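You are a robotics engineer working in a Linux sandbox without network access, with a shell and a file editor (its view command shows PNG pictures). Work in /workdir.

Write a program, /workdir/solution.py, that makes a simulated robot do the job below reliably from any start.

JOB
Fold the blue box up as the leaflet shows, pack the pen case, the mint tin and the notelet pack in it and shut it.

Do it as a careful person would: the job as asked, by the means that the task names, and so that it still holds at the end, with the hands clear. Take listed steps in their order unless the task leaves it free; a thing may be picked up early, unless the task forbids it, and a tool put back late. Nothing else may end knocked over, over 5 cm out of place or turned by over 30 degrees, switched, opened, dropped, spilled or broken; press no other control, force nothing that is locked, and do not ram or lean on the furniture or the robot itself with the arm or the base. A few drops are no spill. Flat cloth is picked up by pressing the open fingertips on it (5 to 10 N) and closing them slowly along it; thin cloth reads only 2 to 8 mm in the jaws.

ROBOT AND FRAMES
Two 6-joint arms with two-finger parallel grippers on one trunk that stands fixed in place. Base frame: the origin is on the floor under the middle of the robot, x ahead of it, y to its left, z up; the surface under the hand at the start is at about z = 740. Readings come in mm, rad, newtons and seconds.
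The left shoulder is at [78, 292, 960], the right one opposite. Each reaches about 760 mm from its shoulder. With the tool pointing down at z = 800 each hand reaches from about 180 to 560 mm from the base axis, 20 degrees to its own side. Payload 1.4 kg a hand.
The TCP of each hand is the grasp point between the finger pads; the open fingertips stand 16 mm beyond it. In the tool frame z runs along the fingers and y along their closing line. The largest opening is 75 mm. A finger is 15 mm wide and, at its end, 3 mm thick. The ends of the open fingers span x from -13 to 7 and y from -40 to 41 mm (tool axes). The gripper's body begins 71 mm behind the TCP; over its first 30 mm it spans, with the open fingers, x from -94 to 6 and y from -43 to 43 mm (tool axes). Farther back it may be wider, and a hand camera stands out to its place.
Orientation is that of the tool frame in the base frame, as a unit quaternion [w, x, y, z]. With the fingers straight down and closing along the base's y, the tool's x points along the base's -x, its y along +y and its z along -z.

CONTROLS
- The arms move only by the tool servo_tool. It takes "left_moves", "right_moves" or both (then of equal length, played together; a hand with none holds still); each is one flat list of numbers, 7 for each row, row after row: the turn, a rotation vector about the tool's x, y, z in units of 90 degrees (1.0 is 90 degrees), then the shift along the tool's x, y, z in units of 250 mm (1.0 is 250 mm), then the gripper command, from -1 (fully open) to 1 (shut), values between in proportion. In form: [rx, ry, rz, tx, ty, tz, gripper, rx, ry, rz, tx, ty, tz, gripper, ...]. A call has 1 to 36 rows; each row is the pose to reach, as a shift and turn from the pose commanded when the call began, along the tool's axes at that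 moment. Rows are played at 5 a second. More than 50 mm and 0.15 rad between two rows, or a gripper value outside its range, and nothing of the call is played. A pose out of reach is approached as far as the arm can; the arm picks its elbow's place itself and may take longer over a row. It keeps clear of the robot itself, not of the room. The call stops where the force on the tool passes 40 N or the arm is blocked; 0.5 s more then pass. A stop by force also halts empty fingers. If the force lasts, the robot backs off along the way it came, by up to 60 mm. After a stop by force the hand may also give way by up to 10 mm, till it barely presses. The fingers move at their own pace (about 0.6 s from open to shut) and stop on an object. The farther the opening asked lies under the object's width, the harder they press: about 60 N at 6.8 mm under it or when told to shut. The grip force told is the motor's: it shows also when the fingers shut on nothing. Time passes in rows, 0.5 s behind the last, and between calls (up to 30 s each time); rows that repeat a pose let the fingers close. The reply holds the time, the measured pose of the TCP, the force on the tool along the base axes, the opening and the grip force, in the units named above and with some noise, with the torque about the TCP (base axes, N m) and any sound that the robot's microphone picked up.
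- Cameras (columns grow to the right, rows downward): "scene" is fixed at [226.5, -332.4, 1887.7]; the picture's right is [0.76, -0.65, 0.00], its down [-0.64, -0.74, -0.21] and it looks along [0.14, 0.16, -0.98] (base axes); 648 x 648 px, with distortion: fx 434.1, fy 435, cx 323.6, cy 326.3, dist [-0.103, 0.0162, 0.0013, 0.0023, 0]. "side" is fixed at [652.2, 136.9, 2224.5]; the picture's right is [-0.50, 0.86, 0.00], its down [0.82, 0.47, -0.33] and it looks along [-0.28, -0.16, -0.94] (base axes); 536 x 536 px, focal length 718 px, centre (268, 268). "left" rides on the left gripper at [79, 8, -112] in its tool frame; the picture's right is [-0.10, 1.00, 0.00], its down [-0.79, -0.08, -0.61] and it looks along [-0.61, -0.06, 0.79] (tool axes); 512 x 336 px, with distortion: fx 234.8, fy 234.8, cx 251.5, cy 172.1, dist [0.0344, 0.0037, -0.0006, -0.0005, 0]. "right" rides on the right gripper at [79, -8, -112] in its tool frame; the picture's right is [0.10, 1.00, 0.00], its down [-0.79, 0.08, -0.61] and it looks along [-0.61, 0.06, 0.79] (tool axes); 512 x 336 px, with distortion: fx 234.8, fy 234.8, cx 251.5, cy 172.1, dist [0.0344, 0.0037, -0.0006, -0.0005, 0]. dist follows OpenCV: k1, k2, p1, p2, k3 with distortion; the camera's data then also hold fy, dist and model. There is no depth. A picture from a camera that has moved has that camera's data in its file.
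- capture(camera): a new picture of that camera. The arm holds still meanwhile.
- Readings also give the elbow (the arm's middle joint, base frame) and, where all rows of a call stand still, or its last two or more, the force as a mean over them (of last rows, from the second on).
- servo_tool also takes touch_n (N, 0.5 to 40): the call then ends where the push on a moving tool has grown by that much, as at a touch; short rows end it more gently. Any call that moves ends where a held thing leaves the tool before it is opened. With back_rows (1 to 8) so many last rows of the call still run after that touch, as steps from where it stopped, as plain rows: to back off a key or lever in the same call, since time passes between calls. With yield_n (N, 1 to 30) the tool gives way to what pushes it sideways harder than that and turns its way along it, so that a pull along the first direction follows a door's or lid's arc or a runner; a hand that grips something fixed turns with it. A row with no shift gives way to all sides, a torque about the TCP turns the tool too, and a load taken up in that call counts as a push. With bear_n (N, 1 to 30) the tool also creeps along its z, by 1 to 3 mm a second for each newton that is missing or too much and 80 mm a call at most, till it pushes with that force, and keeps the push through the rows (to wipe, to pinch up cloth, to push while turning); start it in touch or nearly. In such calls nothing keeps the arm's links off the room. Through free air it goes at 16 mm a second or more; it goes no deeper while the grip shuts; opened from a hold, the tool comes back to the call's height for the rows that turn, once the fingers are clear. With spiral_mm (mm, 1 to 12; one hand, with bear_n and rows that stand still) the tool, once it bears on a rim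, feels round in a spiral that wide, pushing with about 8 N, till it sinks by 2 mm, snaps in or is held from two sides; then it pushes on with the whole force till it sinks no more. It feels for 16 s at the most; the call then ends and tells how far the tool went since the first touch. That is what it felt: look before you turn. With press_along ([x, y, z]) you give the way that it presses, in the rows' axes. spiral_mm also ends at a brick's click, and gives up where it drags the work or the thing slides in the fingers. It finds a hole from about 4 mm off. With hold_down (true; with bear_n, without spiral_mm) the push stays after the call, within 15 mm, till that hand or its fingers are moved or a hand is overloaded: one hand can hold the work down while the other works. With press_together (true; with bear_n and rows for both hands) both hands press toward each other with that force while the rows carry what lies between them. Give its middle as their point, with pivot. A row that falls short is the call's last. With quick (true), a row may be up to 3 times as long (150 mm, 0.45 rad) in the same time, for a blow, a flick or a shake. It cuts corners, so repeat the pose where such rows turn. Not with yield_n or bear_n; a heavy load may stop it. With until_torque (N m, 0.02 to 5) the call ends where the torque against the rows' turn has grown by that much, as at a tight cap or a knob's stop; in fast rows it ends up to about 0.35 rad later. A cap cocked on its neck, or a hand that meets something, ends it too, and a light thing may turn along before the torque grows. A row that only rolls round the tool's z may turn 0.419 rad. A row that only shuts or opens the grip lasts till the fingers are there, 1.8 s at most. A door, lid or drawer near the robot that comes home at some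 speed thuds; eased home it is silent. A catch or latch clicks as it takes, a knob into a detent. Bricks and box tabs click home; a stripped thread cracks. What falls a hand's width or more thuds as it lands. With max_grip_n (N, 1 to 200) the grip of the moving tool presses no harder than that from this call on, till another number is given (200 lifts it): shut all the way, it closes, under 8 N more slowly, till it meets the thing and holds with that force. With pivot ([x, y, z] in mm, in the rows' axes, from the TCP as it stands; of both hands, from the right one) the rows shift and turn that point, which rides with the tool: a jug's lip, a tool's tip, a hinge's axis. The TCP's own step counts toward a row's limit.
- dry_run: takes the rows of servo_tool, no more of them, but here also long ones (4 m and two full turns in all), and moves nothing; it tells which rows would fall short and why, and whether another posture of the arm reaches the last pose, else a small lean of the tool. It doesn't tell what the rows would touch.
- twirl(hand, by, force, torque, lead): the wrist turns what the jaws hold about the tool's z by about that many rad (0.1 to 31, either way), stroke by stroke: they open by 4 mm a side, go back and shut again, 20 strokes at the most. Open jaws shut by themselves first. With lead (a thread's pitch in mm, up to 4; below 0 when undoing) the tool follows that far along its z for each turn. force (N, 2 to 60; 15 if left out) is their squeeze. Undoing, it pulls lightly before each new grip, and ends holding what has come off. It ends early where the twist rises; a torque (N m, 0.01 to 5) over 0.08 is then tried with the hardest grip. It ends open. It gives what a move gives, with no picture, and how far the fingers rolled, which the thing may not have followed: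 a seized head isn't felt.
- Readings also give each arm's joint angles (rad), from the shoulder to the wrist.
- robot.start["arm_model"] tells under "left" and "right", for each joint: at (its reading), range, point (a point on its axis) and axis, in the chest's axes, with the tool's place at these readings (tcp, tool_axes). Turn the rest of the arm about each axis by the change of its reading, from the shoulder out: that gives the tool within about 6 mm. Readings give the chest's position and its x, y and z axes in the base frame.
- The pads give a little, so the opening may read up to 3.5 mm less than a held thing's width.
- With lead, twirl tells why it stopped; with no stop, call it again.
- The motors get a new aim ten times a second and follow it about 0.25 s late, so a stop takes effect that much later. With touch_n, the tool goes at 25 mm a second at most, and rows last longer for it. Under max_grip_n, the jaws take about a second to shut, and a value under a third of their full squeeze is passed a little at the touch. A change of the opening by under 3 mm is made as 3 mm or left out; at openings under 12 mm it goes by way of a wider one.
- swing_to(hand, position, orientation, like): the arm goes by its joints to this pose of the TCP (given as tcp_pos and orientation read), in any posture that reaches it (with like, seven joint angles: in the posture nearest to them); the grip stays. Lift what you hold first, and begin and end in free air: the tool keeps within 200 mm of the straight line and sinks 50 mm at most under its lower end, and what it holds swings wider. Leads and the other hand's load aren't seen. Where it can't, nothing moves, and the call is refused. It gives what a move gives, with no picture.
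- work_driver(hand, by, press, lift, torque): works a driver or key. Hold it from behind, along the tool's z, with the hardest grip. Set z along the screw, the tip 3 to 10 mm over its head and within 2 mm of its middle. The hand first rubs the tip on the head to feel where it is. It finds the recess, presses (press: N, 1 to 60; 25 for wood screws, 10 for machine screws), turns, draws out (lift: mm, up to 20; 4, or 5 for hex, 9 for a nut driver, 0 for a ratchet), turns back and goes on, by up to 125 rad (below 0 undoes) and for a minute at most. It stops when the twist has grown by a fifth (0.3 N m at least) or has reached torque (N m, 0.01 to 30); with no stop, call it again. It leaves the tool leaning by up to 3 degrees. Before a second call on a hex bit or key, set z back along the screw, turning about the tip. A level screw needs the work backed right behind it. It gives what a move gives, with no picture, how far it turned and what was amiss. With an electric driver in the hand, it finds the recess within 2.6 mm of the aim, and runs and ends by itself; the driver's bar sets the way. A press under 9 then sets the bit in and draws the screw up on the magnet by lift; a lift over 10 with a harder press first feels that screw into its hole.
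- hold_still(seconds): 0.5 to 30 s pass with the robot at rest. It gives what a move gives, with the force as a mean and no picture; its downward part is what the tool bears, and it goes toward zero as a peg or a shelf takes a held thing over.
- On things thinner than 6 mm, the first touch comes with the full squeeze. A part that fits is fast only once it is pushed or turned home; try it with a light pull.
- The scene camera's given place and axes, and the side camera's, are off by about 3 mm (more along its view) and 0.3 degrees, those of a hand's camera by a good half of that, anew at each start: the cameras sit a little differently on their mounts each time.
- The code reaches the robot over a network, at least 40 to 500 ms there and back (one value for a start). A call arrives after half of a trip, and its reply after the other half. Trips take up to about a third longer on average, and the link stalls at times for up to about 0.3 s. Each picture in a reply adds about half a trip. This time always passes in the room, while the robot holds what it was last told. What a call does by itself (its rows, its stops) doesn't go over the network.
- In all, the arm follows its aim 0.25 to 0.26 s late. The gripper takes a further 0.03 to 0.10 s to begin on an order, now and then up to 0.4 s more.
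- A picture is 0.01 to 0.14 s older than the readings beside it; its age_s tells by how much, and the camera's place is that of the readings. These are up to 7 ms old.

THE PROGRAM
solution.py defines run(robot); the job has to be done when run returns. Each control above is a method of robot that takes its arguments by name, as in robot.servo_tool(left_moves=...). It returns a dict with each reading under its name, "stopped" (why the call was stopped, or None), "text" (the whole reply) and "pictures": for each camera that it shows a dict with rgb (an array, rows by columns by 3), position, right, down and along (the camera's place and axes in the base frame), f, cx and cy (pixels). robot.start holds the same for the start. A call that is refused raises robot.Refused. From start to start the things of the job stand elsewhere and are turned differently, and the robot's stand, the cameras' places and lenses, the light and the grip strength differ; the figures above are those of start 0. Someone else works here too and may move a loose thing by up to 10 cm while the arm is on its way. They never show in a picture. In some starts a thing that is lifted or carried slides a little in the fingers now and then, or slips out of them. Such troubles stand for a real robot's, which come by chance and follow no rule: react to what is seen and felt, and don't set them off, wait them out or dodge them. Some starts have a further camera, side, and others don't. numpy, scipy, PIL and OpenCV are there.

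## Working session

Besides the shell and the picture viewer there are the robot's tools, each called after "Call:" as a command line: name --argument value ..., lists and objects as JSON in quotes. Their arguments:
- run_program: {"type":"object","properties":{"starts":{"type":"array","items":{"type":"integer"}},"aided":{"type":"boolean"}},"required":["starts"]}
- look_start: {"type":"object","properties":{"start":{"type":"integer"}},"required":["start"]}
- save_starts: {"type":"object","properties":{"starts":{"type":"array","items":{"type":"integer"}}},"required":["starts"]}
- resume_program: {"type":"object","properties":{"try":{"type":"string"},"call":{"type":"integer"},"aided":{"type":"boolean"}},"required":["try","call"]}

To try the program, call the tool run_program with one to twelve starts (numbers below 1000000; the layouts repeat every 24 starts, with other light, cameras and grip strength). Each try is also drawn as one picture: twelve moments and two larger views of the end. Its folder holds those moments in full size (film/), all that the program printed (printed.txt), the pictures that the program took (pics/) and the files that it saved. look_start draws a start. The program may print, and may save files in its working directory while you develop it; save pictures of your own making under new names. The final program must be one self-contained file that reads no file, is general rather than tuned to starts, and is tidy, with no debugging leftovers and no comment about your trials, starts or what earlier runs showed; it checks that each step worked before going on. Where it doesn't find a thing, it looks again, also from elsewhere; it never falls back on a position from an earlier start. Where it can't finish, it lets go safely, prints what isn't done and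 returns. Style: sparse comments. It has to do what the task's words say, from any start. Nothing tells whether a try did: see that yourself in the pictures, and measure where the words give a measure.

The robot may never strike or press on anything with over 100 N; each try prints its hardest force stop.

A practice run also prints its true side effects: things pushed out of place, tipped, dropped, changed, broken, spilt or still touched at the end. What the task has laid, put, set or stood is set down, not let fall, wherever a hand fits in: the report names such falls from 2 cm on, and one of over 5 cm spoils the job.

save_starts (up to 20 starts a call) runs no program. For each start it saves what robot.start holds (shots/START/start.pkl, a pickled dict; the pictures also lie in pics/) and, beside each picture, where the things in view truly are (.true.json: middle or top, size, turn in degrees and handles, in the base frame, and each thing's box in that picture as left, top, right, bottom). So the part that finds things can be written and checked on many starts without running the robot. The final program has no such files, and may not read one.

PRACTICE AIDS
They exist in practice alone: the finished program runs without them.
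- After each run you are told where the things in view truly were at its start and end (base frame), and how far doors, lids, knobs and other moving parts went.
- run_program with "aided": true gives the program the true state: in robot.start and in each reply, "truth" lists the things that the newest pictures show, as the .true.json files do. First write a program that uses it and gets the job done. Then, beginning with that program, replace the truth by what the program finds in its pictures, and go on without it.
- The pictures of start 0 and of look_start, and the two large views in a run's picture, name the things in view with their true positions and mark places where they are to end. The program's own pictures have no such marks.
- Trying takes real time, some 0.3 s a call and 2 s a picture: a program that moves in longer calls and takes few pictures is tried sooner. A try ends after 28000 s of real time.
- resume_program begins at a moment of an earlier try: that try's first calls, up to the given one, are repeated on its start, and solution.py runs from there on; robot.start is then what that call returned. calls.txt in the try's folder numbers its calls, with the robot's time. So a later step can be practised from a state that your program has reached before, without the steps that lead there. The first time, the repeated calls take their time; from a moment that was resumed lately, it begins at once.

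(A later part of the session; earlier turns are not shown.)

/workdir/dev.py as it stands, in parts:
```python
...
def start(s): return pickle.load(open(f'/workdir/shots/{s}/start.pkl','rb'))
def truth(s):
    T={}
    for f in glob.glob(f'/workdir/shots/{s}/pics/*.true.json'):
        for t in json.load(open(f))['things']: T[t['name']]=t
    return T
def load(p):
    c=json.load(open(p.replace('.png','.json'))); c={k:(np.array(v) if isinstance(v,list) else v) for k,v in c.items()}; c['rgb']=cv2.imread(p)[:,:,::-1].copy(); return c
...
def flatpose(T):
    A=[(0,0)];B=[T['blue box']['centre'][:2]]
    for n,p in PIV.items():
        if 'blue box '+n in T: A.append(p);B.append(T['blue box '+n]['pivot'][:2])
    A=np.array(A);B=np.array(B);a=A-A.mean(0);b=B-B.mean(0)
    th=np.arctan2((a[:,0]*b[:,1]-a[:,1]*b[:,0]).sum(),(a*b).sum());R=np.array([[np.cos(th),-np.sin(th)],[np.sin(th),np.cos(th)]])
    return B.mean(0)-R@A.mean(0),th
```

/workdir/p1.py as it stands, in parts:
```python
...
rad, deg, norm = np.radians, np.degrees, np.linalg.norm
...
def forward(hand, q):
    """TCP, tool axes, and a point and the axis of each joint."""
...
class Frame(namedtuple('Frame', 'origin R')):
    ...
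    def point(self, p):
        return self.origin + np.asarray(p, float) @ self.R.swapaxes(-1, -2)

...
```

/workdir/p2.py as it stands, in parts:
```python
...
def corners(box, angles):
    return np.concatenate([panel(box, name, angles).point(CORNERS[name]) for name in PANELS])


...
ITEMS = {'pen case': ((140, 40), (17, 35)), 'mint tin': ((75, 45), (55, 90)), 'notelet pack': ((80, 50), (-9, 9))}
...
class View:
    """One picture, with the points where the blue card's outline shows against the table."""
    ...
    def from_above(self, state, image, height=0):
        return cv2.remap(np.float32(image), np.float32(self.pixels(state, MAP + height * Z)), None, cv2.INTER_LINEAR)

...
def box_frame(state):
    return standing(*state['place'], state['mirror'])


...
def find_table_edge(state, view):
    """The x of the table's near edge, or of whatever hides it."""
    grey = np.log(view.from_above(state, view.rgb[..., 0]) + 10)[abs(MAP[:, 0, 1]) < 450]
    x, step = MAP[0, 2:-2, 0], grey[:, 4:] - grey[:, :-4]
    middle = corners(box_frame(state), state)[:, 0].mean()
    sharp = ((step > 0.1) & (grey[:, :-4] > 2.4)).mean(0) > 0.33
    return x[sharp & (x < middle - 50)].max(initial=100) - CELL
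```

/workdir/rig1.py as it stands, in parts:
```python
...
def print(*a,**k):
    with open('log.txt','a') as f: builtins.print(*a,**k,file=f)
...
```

```bash
cd /workdir && cat old/e20.py; for r in 029 030 031 032; do echo "== $r"; cut -c1-150 runs/${r}_start0/log.txt | sed -e 's/ M \[.*\] w/ w/' ; done; echo == 033; head -16 runs/033_start0/log.txt | cut -c1-130
```

```text
def run(robot):
    g=Dev(robot,resume=('029_start0',297)); h='left'; R0=tool(X,15); sy=np.sign(R0[1,1])
    def B(v,z,t,w,F=np.zeros(3),cmd=None): return g.at([20,v,z],turn(X,t)@R0,w if cmd is None else cmd,[6,-sy*w/2,16],F)
    g.o=np.array([365,20,740.]); g.B=turn(Z,165)
    g.go(h,B(-138,25,-10,3,-3*Z,0),step=15); g.see(h)
    g.go(h,B(-147,23,20,3,cmd=0),B(-160,18,20,30),rest=1); g.go(h,B(-185,80,20,30)); g.see(h)
    hold(g,'right',[0,65],tool(Y,35),22); g.see(h)
    g.go(h,B(-175,50,45,70),B(-165,4,45,70)); g.rep(h); g.see('right')
    g.go(h,B(-142,3,45,70,2*Y),step=8); g.rep(h); g.see('right')
    g.go(h,B(-142,3,45,3,cmd=0),rest=1,max_grip_n=30); g.rep(h); g.see('right')
    def S(t,r,tilt,w,f,cmd=None):
        c,s=np.cos(rad(t)),np.sin(rad(t)); return B(-91.6-r*c-1.5*s,1.5+r*s-1.5*c,tilt,w,f*np.array([0,s,c]),cmd)
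    g.go(h,*[S(t,54,45-0.7*t,3,4,0) for t in(20,40,60,80)],step=8); g.robot.hold_still(seconds=3); g.rep(h); g.see('right')
    g.go(h,S(45,54,0,3,0,0),S(40,62,0,30,0),rest=1); g.go(h,B(-150,110,0,30)); g.see('right')
    g.go(h,B(-165,90,25,75),B(-145,20,25,75)); g.go(h,B(-125,28,25,75,2*Y),B(-112,36,25,75,3*Y),B(-93,38,30,75,5*Y),step=12); g.rep(h); g.see('right')
    for z,t,w,f in((38,36,60,0),(38,34,42,0),(38,15,39,2),(38,0,38,3),(26,0,38,6),(18,0,38,6)):
        g.go(h,B(-93,z,t,w,5*Y-f*Z),step=6); g.rep(h,(z,t,w)); g.see('right')
    g.go(h,B(-93,18,0,10,-3*Z,0),rest=2,max_grip_n=22); g.rep(h,'shut'); g.see('right')
    g.go(h,B(-93,18,0,10,-3*Z,0),rest=2,max_grip_n=200); g.rep(h,'shut'); g.see('right')
    g.go(h,B(-93,18,0,10),B(-103,18,0,30),rest=2); g.go(h,B(-103,100,0,30)); g.see('right',h)
== 029
269 shut l at [  16.7 -129.2   -3.6] lag [ 6.7 -3.2 -6.6] rot [-0.5 -1.4 -0.2] F [ 0.7  0.5 23.1] w 64.0 8.1
271 tilted l at [  14.4 -131.6   -2.9] lag [ 4.4 -5.6 -5.9] rot [ 0.  -0.9  0.5] F [ 0.1 -2.6 19.4] w 48.0 6.8
   SEE 272  [363.4  18.8] 165.1 tilt 0 IW=13 WT=30
   SEE 274  [362.4  15.2] 165.1 tilt 0 IW=-1 WT=11
   SEE 278  [362.4  15.2] 165.1 tilt 0 
279  l at [  20.8 -204.4    6.2] lag [0.8 0.6 1.2] rot [-0.3 -0.3 -0.2] F [4.8 3.6 2.5] w 41.9 0.1
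   SEE 280  [362.4  15.2] 165.1 tilt 0 
281  l at [  18.2 -186.     3.5] lag [-1.8 -6.  -1.5] rot [-0.6  0.1  0.3] F [-0.9 -1.6 -0.4] w 39.0 0.8
   SEE 282  [362.4  15.2] 165.1 tilt 0 WT=12
283  l at [  15.8 -161.5   18.2] lag [-4.2 -5.8  1.1] rot [-0.5  0.5  0.6] F [-1.2 -3.4 -0.4] w 39.0 0.9
   SEE 284  [362.4  15.2] 165.1 tilt 0 FW=9 IW=5 WT=22
285  l at [  15.6 -147.5   39.5] lag [-4.4 -4.5 -0.2] rot [-0.3  0.6  0.3] F [-3.1 -6.6 -3.8] w 39.0 1.3
   SEE 286  [362.4  15.2] 165.1 tilt 0 FW=28
287  l at [ 14.6 -84.   68.2] lag [-5.4  9.1  4.7] rot [ 2.6  1.5 -0.5] F [-0.8 -3.1  0.9] w 39.0 0.8
   SEE 288  [362.4  15.2] 165.1 tilt 0 FW=89 IW=4 LFE=90 RFE=90 WT=20
289  l at [ 14.5 -90.5  76.1] lag [-5.5  2.6 12.6] rot [-0.3  1.3 -0.3] F [ 0.8 -1.7  7.8] w 2.2 59.4
   SEE 290  [362.2  14.6] 165.2 tilt 0 FW=87 IW=-5 WT=9
291  l at [  16.1 -104.8   68. ] lag [ -3.9 -13.8   5. ] rot [-3.   0.9 -0.3] F [-3.  -3.6 13.6] w 2.2 60.6
   SEE 292  [362.2  14.6] 165.2 tilt 0 FW=61 IW=11 LFE=88 RFE=88 WT=37
  !! 293 ['right hand out of reach, approached as far as the arm can: row 6 (row 6: the arm would meet the other arm; short by 5.0 mm and 0.0 rad)']
   SEE 295  [362.6  13.2] 165.9 tilt 0 FW=57 WT=41
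296 25 l at [ 25.5 -79.4  26.7] lag [  5.5   8.1 -35.5] rot [ 4.1 -0.2  4.1] F [ 3.8 -4.5  8.3] w 2.2 59.9
   SEE 297  [355.8 -33.6] 171.3 tilt 0 FW=0 WT=101
298 40 l at [ 22.  -86.6  22.1] lag [  2.   -2.  -38.1] rot [2.4 0.2 3.8] F [-2.2 -2.6 10.5] w 2.2 59.9
   SEE 299  [358.  -64.6] 176.2 tilt 0 IW=7 WT=122
== 030
   SEE 299  [360.   7.] 164.9 tilt 0 IW=9 WT=88
   SEE 302  [359.5   6.4] 164.7 tilt 0 FW=14 IW=1 WT=51
   SEE 306  [359.    6.4] 164.8 tilt 0 
307  l at [  17.2 -168.     7.9] lag [-2.8 -3.   3.9] rot [-0.3  0.7  0.2] F [ 1.  -0.   0.6] w 70.4 0.0
   SEE 308  [359.    6.4] 164.8 tilt 0 
309  l at [  23.4 -136.3    5.2] lag [3.4 5.7 2.2] rot [ 1.4 -0.6 -0.6] F [-3.  -1.9 -1.6] w 70.4 0.1
   SEE 310  [359.    6.4] 164.8 tilt 0 
311  l at [  20.2 -132.5   15.2] lag [ 0.2  9.5 12.2] rot [ 3.3 -0.3 -0.3] F [0.5 2.6 4.1] w 49.0 0.0
   SEE 312  [359.    6.4] 164.8 tilt 0 
314  l at [  14.7 -100.1   55.8] lag [-5.3  2.4  1.4] rot [ 1.1  1.3 -0. ] F [ 3.4 -4.4 -0.9] w 2.2 31.5
   SEE 315  [359.    6.4] 164.8 tilt 1 FW=75 IW=-4 WT=29
   SEE 318  [359.    6.4] 164.8 tilt 0 FW=34 IW=0 WT=46
320  l at [ 21.5 -90.4  39.3] lag [1.5 2.6 1.3] rot [ 0.3 -0.5 -0.7] F [-2.5 -3.5 -1.9] w 74.9 1.8
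   SEE 321  [359.    6.4] 164.8 tilt 0 FW=88 LFE=90 RFE=89
322 (38, 36, 60) l at [ 21.9 -88.7  39.7] lag [1.9 4.3 1.7] rot [ 0.1 -0.3 -0.4] F [-0.8 -2.7  0.1] w 61.8 2.2
   SEE 323  [359.    6.2] 164.9 tilt 0 FW=90 LFE=92 RFE=92
324 (38, 34, 42) l at [ 21.  -85.1  46.8] lag [1.  7.9 8.8] rot [ 2.  -0.2 -0.7] F [-1.5 -5.2  6.6] w 55.0 23.6
   SEE 325  [359.    6.2] 164.9 tilt 0 WT=42
326 (38, 15, 39) l at [ 20.8 -81.9  49.8] lag [ 0.8 11.1 11.8] rot [ 3.3 -0.1 -0.9] F [ 3.4 -4.9 10.1] w 50.2 27.7
   SEE 327  [359.    6.2] 164.9 tilt 0 LFE=94 RFE=94 WT=57
328 (38, 0, 38) l at [ 21.  -80.8  48.3] lag [ 1.  12.2 10.3] rot [ 3.1 -0.  -0.9] F [-1.4 -1.7  7.3] w 50.2 27.7
   SEE 329  [359.    6.2] 164.9 tilt 0 IW=5 LFE=95 WT=68
330 (26, 0, 38) l at [ 21.8 -80.4  46.7] lag [ 1.8 12.6 20.7] rot [ 2.8 -0.2 -0.9] F [ 5.9 -4.9 19.3] w 50.2 28.2
   SEE 331  [359.    6.2] 164.9 tilt 0 
332 (18, 0, 38) l at [ 21.6 -80.4  46. ] lag [ 1.6 12.6 28. ] rot [ 2.6 -0.1 -1. ] F [ 7.5 -4.8 22.8] w 50.6 29.5
   SEE 333  [359.    6.2] 164.9 tilt 0 WT=68
334 shut l at [ 20.3 -95.9  39.1] lag [ 0.3 -2.9 21.1] rot [-0.9 -0.3 -0.6] F [ 2.5 -0.4 15.8] w 50.6 23.5
   SEE 335  [359.    6.2] 164.9 tilt 0 FW=58 IW=11 LFE=88 LS=90 RFE=88 RS=90 WT=99
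336 shut l at [ 21.  -96.6  38. ] lag [ 1.  -3.6 20. ] rot [-0.9 -0.2 -0.6] F [ 1.3 -1.  16.3] w 49.9 58.2
   SEE 337  [359.    6.2] 164.9 tilt 0 
   SEE 341  [358.6   4. ] 164.9 tilt 13 BW=14 FW=56 IW=8 LS=86 RS=87 WT=87
== 031
323 (38, 56, 42) l at [ 22.1 -90.   37.8] lag [ 2.1  3.  -0.2] rot [ 1.3 -0.7 -0.4] F [-1.2 -2.9  0.6] w 42.2 0.0
   SEE 324  [359.    6.2] 164.9 tilt 0 FW=91 LFE=93 RFE=92
325 (38, 40, 38) l at [ 21.2 -89.7  34.8] lag [ 1.2  3.3 -3.2] rot [ 0.5 -0.2 -0.5] F [ 0.8 -3.4  0.2] w 39.4 1.2
   SEE 326  [359.    6.2] 164.9 tilt 0 IW=3 LFE=95 RFE=94 WT=66
327 (38, 22, 35) l at [ 22.1 -89.5  32.8] lag [ 2.1  3.5 -5.2] rot [ 1.4 -0.7 -0.5] F [ 2.1 -2.4  2.3] w 36.5 0.2
   SEE 328  [359.    6.2] 164.9 tilt 0 IW=8 LFE=96 LS=89 RS=89 WT=86
329 (36, 0, 30) l at [ 22.8 -88.2  35.5] lag [ 2.8  4.8 -0.5] rot [ 1.8 -0.8 -0.1] F [ 2.  -4.5  6.8] w 30.1 6.9
   SEE 330  [359.    6.2] 164.9 tilt 0 IW=18 LFE=93 LS=91 RS=91 WT=98
331 (24, 0, 30) l at [ 22.6 -89.1  31.2] lag [2.6 3.9 7.2] rot [ 1.4 -1.  -0. ] F [ 1.8 -4.2 12. ] w 29.1 2.6
   SEE 332  [359.    6.2] 164.9 tilt 0 IW=27
333 (14, 0, 30) l at [ 21.2 -89.1  23.6] lag [1.2 3.9 9.6] rot [ 1.4 -0.7 -0.1] F [ 2.2 -3.9 10. ] w 29.4 5.1
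   SEE 334  [359.    6.2] 164.9 tilt 0 IW=38 RFE=93
335 shut l at [ 20.3 -85.   20.9] lag [0.3 8.  6.9] rot [ 0.9 -0.1 -0.5] F [-1.9  0.8  2.8] w 19.8 13.3
   SEE 336  [359.    6.2] 164.9 tilt 0 IW=59 LFE=92 RFE=92 WT=97
337 shut l at [ 19.9 -88.1  21. ] lag [-0.1  4.9  7. ] rot [ 1.9 -0.4  0.3] F [ 2.1 -1.5  7.7] w 16.0 55.6
   SEE 338  [359.    6.2] 164.9 tilt 0 FW=89 IW=76 LFE=90 LS=89 RFE=90 RS=89 WT=87
   SEE 342  [359.    6.2] 164.9 tilt 0 FW=52 IW=39 LFE=88 LS=86 RFE=88 RS=87 WT=56
== 032
339  l at [ 24.2 -91.4  -0.3] lag [ 4.2  1.6 -5.3] rot [ 0.8 -1.  -0. ] F [-0.  -1.9  6.3] w 26.6 1.9
   SEE 340  [359.    6.2] 164.9 tilt 0 IW=64 WT=94
341  l at [ 23.3 -93.4   0.7] lag [ 3.3 -0.4 -4.3] rot [ 0.  -0.7  0.3] F [-1.3  0.8  5.6] w 8.3 47.6
   SEE 342  [359.    6.2] 164.9 tilt 0 FW=90 IW=109 WT=71
343 (-8, 5) l at [ 23.3 -91.2   5.5] lag [ 3.3  1.8 -0.5] rot [ 3.  -1.   0.9] F [-1.  -4.2  3.6] w 9.0 51.3
   SEE 344  [359.   6.] 164.9 tilt 1 BW=1 IW=107 WT=73
345 (0, -5) l at [ 21.  -93.1   4.1] lag [ 1.  -0.1 -1.9] rot [-0.5 -0.4  0.1] F [-1.5  2.3 -4.3] w 8.3 47.6
   SEE 346  [359.   6.] 164.9 tilt 1 IW=109 WT=71
347 (6, -8) l at [ 22.5 -93.8   2. ] lag [ 2.5 -0.8 -4. ] rot [-2.7 -0.4 -0.6] F [-0.3  5.4 -8.8] w 9.0 51.6
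   SEE 348  [359.    7.6] 165.0 tilt 0 BW=0 IW=110 WT=70
349 (-8, 0) l at [ 22.7 -91.2  11.1] lag [2.7 1.8 5.1] rot [ 2.5 -0.7  0.4] F [ 1.1 -3.2  3.5] w 8.6 49.2
   SEE 350  [359.    7.6] 165.3 tilt 3 BW=3 IW=106 WT=74
351 (0, -8) l at [ 20.8 -92.7   8.7] lag [0.8 0.3 2.7] rot [-1.1 -0.4  0. ] F [-1.2  1.8 -4.8] w 8.6 48.5
   SEE 352  [359.2   7.8] 165.0 tilt 2 BW=2 IW=108 WT=72
353 (0, 10) l at [ 23.7 -93.3   0.3] lag [ 3.7 -0.3 -5.7] rot [ 0.  -0.6  0.2] F [-1.2  1.3  6.7] w 8.3 47.9
   SEE 354  [359.2   7.8] 165.0 tilt 0 BW=0
355 (-15, 10) l at [ 23.8 -91.    8.6] lag [3.8 2.  2.6] rot [ 6.5 -1.4  1.3] F [  7.6 -13.7  15.5] w 10.2 60.1
   SEE 356  [359.2   7.4] 165.2 tilt 3 BW=3 IW=104 WT=76
357  l at [ 21.9 -94.2   2.8] lag [ 1.9 -1.2 -3.2] rot [-0.1 -0.8 -0.1] F [-0.   0.4 -0.6] w 12.2 0.0
   SEE 358  [359.4   7.2] 165.1 tilt 0 BW=0 IW=103
   SEE 362  [359.4   7.2] 165.1 tilt 0 
== 033
   SEE 365  [359.6   7.2] 165.1 tilt 0 
367  l at [ -1.9 -88.8  55.7] lag [-1.9 -0.8  1.7] rot [-0.1  0.3  0.3] F [ 0.7 -0.2  2.3] M [-38 -52 -20] w 0.0 45.8
  !! 368 ['heard: click, click']
368 8 l at [  0.2 -87.6  49.5] lag [ 0.2 -0.8 -1.5] rot [ 0.3 -0.4  0.2] F [ 5.6 -2.   6.6] M [16 56 60] w 0.0 46.4
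   SEE 369  [359.6   7.2] 165.1 tilt 0 IW=98 WT=81
370 16 l at [  1.3 -86.1  48.6] lag [ 1.3 -0.5 -2.4] rot [ 0.3 -0.5  0.1] F [-0.6 -1.9 14.4] M [ 54 -48 -20] w 0.0 46.3
   SEE 371  [359.6   7.2] 165.1 tilt 0 
372 24 l at [  1.6 -85.9  46.8] lag [ 1.6 -1.5 -4.2] rot [ 0.3 -0.7  0. ] F [ 1.3 -2.  19.3] M [-24  14 -30] w 0.0 46.2
   SEE 373  [359.6   7.2] 165.1 tilt 0 IW=92 WT=88
374 32 l at [  3.8 -85.2  43.9] lag [ 3.8 -2.  -7.1] rot [ 0.3 -1.1  0.1] F [ 0.6 -2.7 27.9] M [146  -3 -30] w 0.0 45.7
   SEE 375  [359.6   7.2] 165.1 tilt 0 
   SEE 377  [359.6   7.2] 165.1 tilt 0 
   SEE 381  [407.2  39. ] 174.0 tilt 0 WT=88
382  l at [ 16.9 -95.3  16.2] lag [-1.9 -2.4  1.4] rot [-1.1  0.1  0.2] F [-1.2  1.3  3.1] M [-185 -150   10] w 8.6 60.1
   SEE 384  [411.2  43.8] 175.0 tilt 14 BW=-2
   SEE 388  [417.   54.9] 176.1 tilt 13 LF=23
```

```bash
cd /workdir && tail -22 runs/022_start0/log.txt | cut -c1-150 | sed -e 's/ rot .*\] w/ w/' ; for r in 023 024 025 026 027 028; do echo "== $r"; sed -n '/^def run/,$p' runs/${r}_start0/solution.py | cut -c1-170 | head -14; grep SEE runs/${r}_start0/log.txt | sed -e 's/.*SEE \([0-9]*\).*tilt [0-9None]*/\1/' | tr '\n' ';' | cut -c1-700; echo; done
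```

```text
   SEE 247  [366.   23.3] 164.8 tilt 0 BW=-0 L=0 LFE=88 LS=86
ear 1 -1 [-60.7  17.7]
249 ear pinch l at [  96.4 -118.7   23.2] lag [-0.1 -0.4 -0.8] w 2.2 31.3
251 ('ear', 1, -1) l at [ 79.6 -59.2  24.2] lag [-2.5  3.4  0.2] w 2.2 31.8
   SEE 252  [365.8  23.4] 164.8 tilt 0 RFE=148 RS=89
   SEE 255  [365.8  23.4] 164.8 tilt 0 RFE=88 RS=87
261 shut l at [   8.3 -131.4   -3.8] lag [ 8.3 -4.4 -6.8] w 63.0 14.2
263 tilted l at [   5.7 -132.3   -3.3] lag [ 5.7 -5.3 -6.3] w 48.0 15.2
   SEE 264  [365.   22.2] 164.9 tilt 0 IW=14 WT=24
   SEE 266  [364.   20.2] 164.9 tilt 0 IW=-1 WT=7
269 shut l at [   4.4 -141.4   -2.1] lag [ 4.4 -4.4 -5.1] w 48.6 12.4
271 tilted l at [   3.8 -145.8    4. ] lag [ 3.8 -8.8  1. ] w 35.8 20.7
   SEE 272  [364.2  21.8] 165.0 tilt 0 IW=28 WT=17
   SEE 274  [364.   21.2] 164.9 tilt 0 IW=10 WT=8
277 shut l at [   4.7 -140.3   -1.6] lag [ 4.7 -3.3 -4.6] w 46.1 9.8
279 tilted l at [   4.6 -142.9    5.5] lag [ 4.6 -5.9  2.5] w 30.7 20.9
   SEE 280  [364.   22.6] 165.0 tilt 0 IW=50 WT=14
   SEE 282  [363.2  19.8] 165.0 tilt 0 IW=23 WT=9
285 shut l at [   4.3 -135.3   -1.7] lag [ 4.3  1.7 -4.7] w 40.0 8.8
287 tilted l at [   4.  -128.8   -7.1] lag [  4.    8.2 -10.1] w 2.2 33.6
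   SEE 288  [363.4  22.2] 165.1 tilt 0 IW=99 WT=20
   SEE 289  [363.4  22.2] 165.1 tilt 0 
== 023
def run(robot):
    g=Dev(robot,resume=('022_start0',289)); h='left'; R0=tool(X,15); sy=np.sign(R0[1,1]); P=[6,0,16]
    def C(t,w,r=22): return g.at([0,-91.6-55*np.cos(rad(t)),1.5+55*np.sin(rad(t))+r],R0,w,P)
    g.go(h,C(0,0,5),C(0,30,6),C(0,30,6),C(0,30),C(0,0),rest=2,max_grip_n=40); g.see(h)
    hold(g,'right',[0,35],tool(Y,40),22); g.see(h)
    for ts in((10,20,30),(45,60),(75,92)):
        g.go(h,*[C(t,0) for t in ts],step=8); g.rep(h,ts[-1]); g.see(h)
    g.robot.hold_still(seconds=3)
    g.go(h,C(70,0),C(55,0),C(55,36),rest=2); g.go(h,C(55,36,75)); g.see(h,'right')
    def A(v,z,w,cmd=None): return g.at([0,v,z],R0,w if cmd is None else cmd,[6,sy*w/2,16])
    g.go(h,A(-165,120,45),A(-165,70,45))
    for v,z in((-100,74),(-75,74),(-60,70),(-56,52),(-58,35),(-62,20)):
        g.go(h,A(v,z,45),step=8); g.rep(h,(v,z)); g.see('right')
    for w in(30,20): g.go(h,A(-95+w,18,w),rest=1); g.rep(h,w); g.see('right')
291 IW=75 RFE=87 WT=14;295 ;297 FW=20 IW=57 WT=13;299 FW=44 IW=38 WT=9;301 FW=66 IW=23 WT=6;306 FW=35 IW=41 WT=8;309 FW=48 IW=65 WT=13;311 FW=59 IW=71 WT=15;313 FW=41 IW=65 WT=13;315 FW=42 IW=77 WT=16;317 FW=33 IW=100 WT=20;319 FW=21 IW=123;321 FW=26 IW=132 LFE=89 RFE=89 WT=21;323 IW=135;326 FW=31 IW=140 LFE=92 RFE=92 WT=19;330 FW=29 IW=80 LBE=85 LFE=88 RFE=88 WT=10;332 ;

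== 024
def run(robot):
    g=Dev(robot,resume=('023_start0',332)); h='left'; R0=tool(X,15); sy=np.sign(R0[1,1])
    hold(g,'right',[0,65],tool(Y,35),22); g.see(h)
    def B(v,z,t,w,F=np.zeros(3),cmd=None): return g.at([0,v,z],turn(X,t)@R0,w if cmd is None else cmd,[6,-sy*w/2,16],F)
    g.travel(h,B(-150,90,25,75)); g.go(h,B(-145,18,25,75))
    for v,z,t,f in((-125,28,25,2),(-110,36,25,4),(-93,38,28,6)):
        g.go(h,B(v,z,t,75,f*Y),step=8); g.rep(h,(v,z)); g.see('right')
    for k in range(2):
        F=g.B.T@g.wanted(h); F[1]=min(F[1],11); g.go(h,B(-93,38,30,75,F)); g.rep(h,F); g.see('right')
    F=F*Y
    for z,t,w in((38,30,40),(38,15,39),(38,0,38),(26,0,35),(14,0,30),(14,0,22)):
        g.go(h,B(-93,z,t,w,F-3*Z*(t<20)),step=6); g.rep(h,(z,t,w)); g.see('right')
    g.go(h,B(-93,14,0,10,-3*Z,0),rest=2,max_grip_n=30); g.rep(h,'shut'); g.see('right',h)
    g.go(h,B(-108,14,0,40),rest=2); g.go(h,B(-108,100,0,40)); g.see('right',h)
336 ;340 FW=42;342 FW=66;344 FW=91 LFE=91 RFE=91;346 ;348 RFE=90;350 RS=86;352 IW=90;354 IW=102;356 IW=111;358 IW=121;360 IW=125 LFE=90;363 LS=87 RS=87 WT=41;367 FW=52 IW=80 LFE=88 LS=86 RFE=88 WT=18;369 ;

== 025
def run(robot):
    g=Dev(robot,resume=('024_start0',363)); h='left'; R0=tool(X,15); sy=np.sign(R0[1,1])
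    def B(v,z,t,w,F=np.zeros(3),cmd=None): return g.at([0,v,z],turn(X,t)@R0,w if cmd is None else cmd,[6,-sy*w/2,16],F)
    g.go(h,B(-91,20,0,12,-3*Z,0),rest=2,max_grip_n=200); g.rep(h,'shut'); g.see('right')
    for t,f in((0,15),(-6,15),(6,15),(-6,25),(0,25)):
        g.go(h,B(-91,20,t,12,-f*Z,0)); g.rep(h,(t,f)); g.see('right')
    g.go(h,B(-91,20,0,12,cmd=0),B(-106,20,0,40),rest=2); g.go(h,B(-106,100,0,40)); g.see('right',h)
365 IW=124 WT=55;367 IW=123 WT=56;369 IW=121 WT=58;371 WT=57;373 WT=59;375 ;379 FW=52 IW=80 LFE=88 LS=86 RFE=88 WT=32;

== 026
def run(robot):
    g=Dev(robot,resume=('023_start0',306)); h='left'; R0=tool(X,15); sy=np.sign(R0[1,1])
    def B(v,z,t,w,F=np.zeros(3),cmd=None): return g.at([0,v,z],turn(X,t)@R0,w if cmd is None else cmd,[6,-sy*w/2,16],F)
    g.travel(h,B(-165,100,20,0)); g.go(h,B(-160,50,50,0),B(-150,20,50,0))
    g.go(h,*[B(-91.6-43*np.cos(rad(t))-1.5*np.sin(rad(t)),43*np.sin(rad(t)),50,0,f*Y) for t,f in((30,0),(50,1),(70,3),(90,6))],step=8); g.rep(h); g.see('right')
    F=7*Y
    for z,t,w in((42,55,46),(42,35,46),(41,18,42),(38,0,38),(26,0,33),(16,0,28),(16,0,20)):
        g.go(h,B(-93,z,t,w,F-np.interp(t+z,[16,38,80],[10,6,0])*Z),step=6); g.rep(h,(z,t,w)); g.see('right')
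    g.go(h,B(-93,16,0,10,-6*Z,0),rest=2,max_grip_n=25); g.rep(h,'shut'); g.see('right',h)
    g.go(h,B(-93,16,0,10,-6*Z,0),rest=2,max_grip_n=200); g.rep(h,'shut'); g.see('right')
    g.go(h,B(-93,16,0,10),B(-103,16,0,30),rest=2); g.go(h,B(-103,100,0,30)); g.see('right',h)
    unhold(g,'right'); g.see('side')
310 FW=91 LFE=92 RFE=92;312 BW=3 LFE=104 RFE=110 RS=86;314 BW=0 FW=62 IW=78 LBE=85 LFE=88 LS=84 RFE=88 RS=85 WT=16;316 FW=91 IW=79 LFE=95 RFE=96;318 IW=92 LFE=98 RFE=100;320 IW=112 LFE=91 RFE=92 RS=86;322 FW=90 IW=118 LFE=90 LS=86 RFE=90;324 IW=124 LS=86 WT=29;327 RS=87 WT=44;329 IW=123 LS=88 WT=56;333 FW=52 IW=72 LFE=88 LS=86 RFE=88 WT=26;335 ;

== 027
def run(robot):
    g=Dev(robot,n0=335); h='left'; R0=tool(X,33); sy=np.sign(R0[1,1])
    hold(g,'right',[0,65],tool(Y,35),22); g.see(h)
    def B(v,z,t,w,F=np.zeros(3),cmd=None): return g.at([25,v,z],turn(X,t)@R0,w if cmd is None else cmd,[6,-sy*w/2,16],F)
    g.travel(h,B(-150,110,25,75)); g.go(h,B(-135,28,25,75),B(-112,36,25,75,3*Y),B(-93,38,30,75,5*Y),step=12); g.see('right')
    g.go(h,*[B(-93,z,t,w,5*Y-f*Z) for z,t,w,f in((38,36,60,0),(38,34,42,0),(38,15,39,2),(38,0,38,3),(26,0,38,6),(18,0,38,6))],step=6); g.rep(h); g.see('right')
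    g.go(h,B(-93,18,0,10,-3*Z,0),rest=2,max_grip_n=22); g.rep(h,'shut'); g.rep('right'); g.see('right',h)
    unhold(g,'right')
    P=lambda z,F=0:g.at([-45,-86,z],tool(Y-0.6*X,33),0,[6,0,16],-F*Z)
    g.travel('right',P(85)); g.go('right',P(62)); g.rep('right'); g.see('right')
    for f in(8,16,24):
        g.go('right',P(53,f),step=5); g.rep('right',f); g.see('right')
    g.go(h,B(-93,18,0,10,-3*Z,0),rest=2,max_grip_n=200); g.rep(h,'shut'); g.see('right')
    g.go('right',P(53),P(90)); g.go(h,B(-93,18,0,10),B(-103,18,0,30),rest=2); g.go(h,B(-103,100,0,30)); g.see('right',h)
339 FW=52 IW=72 LBE=85 LFE=88 LS=86 RBE=86 RFE=88 RS=87 WT=26;342 FW=90 LFE=91 RFE=91;344 IW=102 RFE=90 WT=36;347 IW=124 LFE=90 LS=87 WT=47;351 BW=-2 IW=121 LLW=1 WT=58;353 ;355 ;357 IW=120 RS=88 WT=59;359 BW=-0;364 BW=2 FW=87 IW=102 L=2 WT=44;

== 028
def run(robot):
    g=Dev(robot,resume=('022_start0',266)); h='left'; R0=tool(X,15); sy=np.sign(R0[1,1])
    def A(f,w,v=-126,dz=0,F=0,cmd=None): return g.at([-5,v,3+dz],turn(-X,f)@R0,w if cmd is None else cmd,[6,sy*w/2,16],-F*Z)
    for k in range(4):
        g.go(h,A(-2,75,dz=8),step=25,max_grip_n=11)
        g.go(h,A(-2,75,dz=-1),A(-2,75,F=27),step=6)
        g.go(h,A(-2,66,F=27,cmd=0),rest=2); g.rep(h,'shut'); w=g.width(h)
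        if w<25: break
        g.go(h,A(25,w-4,F=24,cmd=0),swing=4); g.rep(h,'t25'); g.see(h); w=g.width(h)
        if w<25: break
        g.go(h,A(50,w-4,F=20,cmd=0),swing=4); g.reply=g.robot.hold_still(seconds=4); g.rep(h,'tilted'); g.see(h); w=g.width(h)
        if w<25: break
        g.go(h,A(25,w+4,F=20,cmd=0),A(25,w+4,F=10),A(20,70,F=10),A(20,75),swing=5); g.see(h)
    g.see(h)
271 IW=13 WT=26;274 IW=25 LFE=91 LS=92 WT=35;276 FW=-1 IW=11 LFE=88 LS=86 WT=12;281 IW=26 WT=30;284 IW=58 LBE=85 LFE=94 LS=92 WT=26;286 IW=32 LFE=88 LS=86 WT=12;291 IW=72 WT=39;292 IW=74;
```

```bash
cd /workdir && grep -h -o "would meet[^;)]*\|out of reach[^:]*: row [0-9]* ([^)]*)" runs/04[12]*/log.txt | sort | uniq -c | cut -c1-220; cat p1.py p2.py > lib.py; python3 - <<'E'
from lib import *
import dev
ims=[]
for n in range(24):
    S=dev.start(n); T=dev.truth(n); o,th=dev.flatpose(T); st={'mirror':1,'place':np.array([*o,deg(th)])}
    v=View('scene',S['pictures']['scene']); e=find_table_edge(st,v); c=corners(box_frame(st),st)
    print(n,np.round(S['pictures']['scene']['position']),'edge',e,'blank minx',round(c[:,0].min()),'B x',round(box_frame(st).point([152*np.sign(-np.cos(th)),0,0])[0]),'items minx',round(min(T[k]['centre'][0] for k in ITEMS)))
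    if n in(5,9,12,15,17,20):
        w=View('side',S['pictures']['side']) if n==17 else v
        im=np.uint8(w.from_above(st,w.rgb))[:,:340].copy(); cv2.line(im,(int(e/2.5),0),(int(e/2.5),40),(255,0,0),1); ims.append(im[::-1])
cv2.imwrite('v/a.png',cv2.resize(np.hstack(ims)[...,::-1],None,fx=.75,fy=.75))
E
```

```text
0 [ 226. -332. 1888.] edge 157.5 blank minx 183 B x 257 items minx 258
1 [ 474.   75. 1884.] edge 220.0 blank minx 229 B x 238 items minx 484
2 [ 616.   86. 2211.] edge 172.5 blank minx 236 B x 251 items minx 242
3 [ 194. -288. 1846.] edge 210.0 blank minx 198 B x 261 items minx 391
4 [  19.  -13. 1489.] edge 217.5 blank minx 180 B x 286 items minx 457
5 [ 249.  197. 1820.] edge 267.5 blank minx 289 B x 375 items minx 374
6 [ 523. -249. 1833.] edge 157.5 blank minx 174 B x 250 items minx 255
7 [ 658. -429. 2191.] edge 165.0 blank minx 236 B x 276 items minx 307
8 [ 638. -100. 2193.] edge 165.0 blank minx 166 B x 201 items minx 306
9 [ 781. -104. 1741.] edge 257.5 blank minx 332 B x 340 items minx 364
10 [  86.  277. 1847.] edge 182.5 blank minx 241 B x 236 items minx 189
11 [ 159. -444. 2088.] edge 207.5 blank minx 147 B x 267 items minx 262
12 [ 378.  -37. 1887.] edge 310.0 blank minx 224 B x 347 items minx 437
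13 [ 490.   36. 1873.] edge 220.0 blank minx 266 B x 272 items minx 363
14 [ 216.   76. 1847.] edge 212.5 blank minx 253 B x 258 items minx 354
15 [ 306.   20. 1852.] edge 315.0 blank minx 216 B x 352 items minx 459
16 [ 114. -338. 2144.] edge 267.5 blank minx 181 B x 318 items minx 448
17 [ 212.  -42. 1784.] edge 212.5 blank minx 255 B x 287 items minx 428
18 [  78.  208. 1823.] edge 177.5 blank minx 174 B x 248 items minx 395
19 [ 105.  -40. 1852.] edge 177.5 blank minx 174 B x 192 items minx 232
20 [-115. -365. 2149.] edge 190.0 blank minx 117 B x 112 items minx 258
21 [ 162.  -83. 1825.] edge 212.5 blank minx 176 B x 234 items minx 354
22 [ 418.  322. 1783.] edge 170.0 blank minx 250 B x 258 items minx 261
23 [  15.  -12. 1486.] edge 207.5 blank minx 253 B x 292 items minx 296
```

View /workdir/v/a.png

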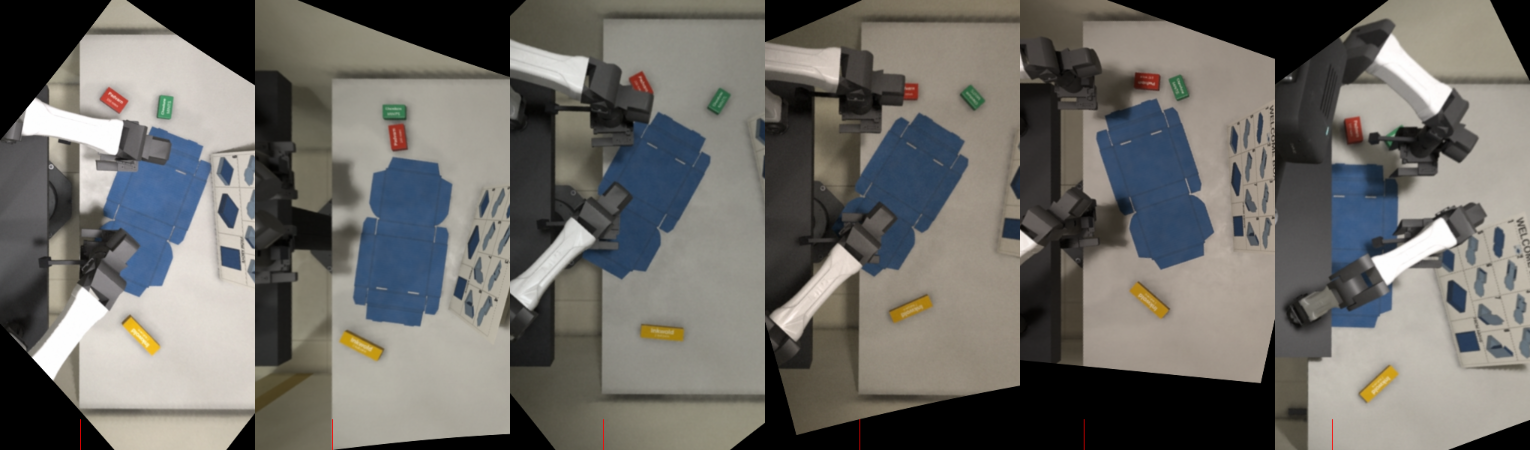

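```bash
cd /workdir && grep -h "reach" runs/04[12]*/log.txt | cut -c1-260 | head; grep -h "reach\|short" runs/04[12]*/calls.txt | cut -c1-200| head -5; head -5 runs/042_start9/calls.txt | cut -c1-200; cat t3.py | head -40
```

```text
1 2.3 s servo_tool
2 2.5 s capture
3 7.2 s servo_tool
4 7.5 s capture
5 10.3 s servo_tool
exec(open('t2.py').read().split('for s in(9,17,23)')[0])
f1=View.frame
def frame(self,state):
    h=self.camera; f=f1(self,state)
    if ('len',h) in state:
        if not hasattr(self,'P'): _,_,self.P,self.A=forward(h,self.joints)
        f=Frame(f.origin+state['len',h]@np.r_[unit(np.diff(self.P[:5],axis=0)),[self.A[1],Z]],f.R)
    if ('foc',h) in state: f=Frame(f.origin,f.R*[1,1,1+state['foc',h][0]/100])
    return f
View.frame=frame
for s in(9,17,23):
    D=pickle.load(open(f'runs/042_start{s}/data.pkl','rb')); V=[View(*p) for p in D['pics']]; c,th=dev.flatpose(dev.truth(s))
    for v in V: v.dir=0
    st={'mirror':1,'place':np.array([*c,deg(th)])}
    for name,ex in dict(foc={'foc':[1]},focsag={'foc':[1],'sag':[0,.2,.3,1,1,0]},len={'len':[2,2,2,2,2,3],'sag':[0,.2,.3,1,1,0]},all={'foc':[1],'stand':[3,3,3,.6,.6,.01],'sag':[0,.2,.3,1,1,0],'len':[2,2,2,2,2,0]}).items():
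        sp={'place':np.array([20,20,5]),('mount','scene'):np.array([3,3,6,.3,.3,.3])}
        for h in SIGN:
            for k,v in {'arm':[1,1.5,2,2.5,2.5,3],'mount':[1.5,1.5,2,.2,.2,.2],**ex}.items(): sp[k,h]=np.array(v)
        r,off=fit(st,V,sp); P=corners(box_frame(r),r); res=[]
        for v,o in zip(V,off): p=v.frame(r).local(P); res+=list(v.misfit(p,v.match(p)[0])[o<5])
        print(s,name,'place',r['place']-st['place'],'rms %.2f'%np.std(res),*[(r['mount',h][2:3]) for h in SIGN],*[r[k,h]*(10 if k=='sag' else 1) for k in ex for h in SIGN])
```

```bash
cd /workdir && for s in 9 17 20 23; do grep -v "^left_\|^right_\|^time\|^{" runs/042_start$s/log.txt | cut -c1-200 | head -4; done; python3 - <<'E'
from lib import *
import pickle
np.set_printoptions(precision=0,suppress=True,linewidth=200)
for s in (9,17,20,23):
    D=pickle.load(open(f'runs/042_start{s}/data.pkl','rb'))
    ok=[m[2] for m in D['moves']]
    for c,p,j in D['pics']:
        if j is not None and min(norm(j-o) for o in ok)>1e-6:
            P,R,pts,_=forward(c,j); print(s,c,'short at q',deg(j),'tcp',P,'x',R[:,0]*100,'z',R[:,2]*100,'cam',p['position'],'wrist',pts[3],pts[4])
    Q=np.concatenate([m[1] for m in D['moves']]); print(s,'ok range',deg(Q.min(0)),deg(Q.max(0)))
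E
```

```text
[(264, 265), (130, 137), (175, 175), (215, 234), (164, 175), (144, 174), (156, 156), (158, 186), (138, 151), (147, 150), (184, 186), (166, 167), (148, 150), (154, 159), (167, 190)]
[(258, 260), (87, 89), (177, 183), (139, 147), (83, 86), (120, 123), (139, 146), (104, 127), (182, 183), (137, 158), (135, 138), (163, 166), (158, 197), (162, 184), (158, 161)]
[(34, 101), (20, 111), (23, 71), (28, 68), (27, 85), (21, 71), (51, 117), (28, 62), (13, 102), (24, 61), (30, 137), (11, 58), (24, 103), (18, 134), (12, 51)]
[(183, 193), (147, 151), (141, 149), (171, 190), (178, 198), (113, 120), (147, 174), (156, 167), (150, 170), (133, 138), (177, 178), (140, 150), (156, 162), (163, 165), (96, 145)]
9 ok range [ -19.  -21.   48.   13.   56. -100.] [ 63.  57. 146.  85. 122.  99.]
17 left short at q [  6. -51. 154.  54.  90.  71.] tcp [202. 243. 903.] x [-40. -91. -13.] z [ 38.  -4. -92.] cam [120. 180. 993.] wrist [ 127.  293. 1130.] [ 156.  290. 1062.]
17 ok range [-27. -51.  46.  13.  65. -97.] [ 58.  62. 154.  76. 121.  97.]
20 left short at q [ 85. -42. 150.  59. 118. -62.] tcp [183. 192. 935.] x [73. 61. 31.] z [ 49. -15. -86.] cam [ 190.  250. 1059.] wrist [  68.  205. 1137.] [  70.  189. 1064.]
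20 left short at q [ -4. -54. 154.  57.  69.  85.] tcp [205. 209. 935.] x [-15. -94.  30.] z [ 39. -33. -86.] cam [ 143.  172. 1052.] wrist [ 118.  304. 1133.] [ 147.  306. 1065.]
20 right short at q [ 96.  15. 108.  56. 121. -46.] tcp [144.   9. 930.] x [ 68. -64.  37.] z [ 52.   6. -85.] cam [ 143.  -44. 1057.] wrist [  29.   26. 1130.] [  28.   27. 1056.]
20 ok range [ -35.  -54.   44.   27.   55. -104.] [ 96.  63. 154.  84. 122.  94.]
23 ok range [-43. -38.  47.  18.  56. -88.] [ 69.  62. 151.  84. 122.  98.]
```

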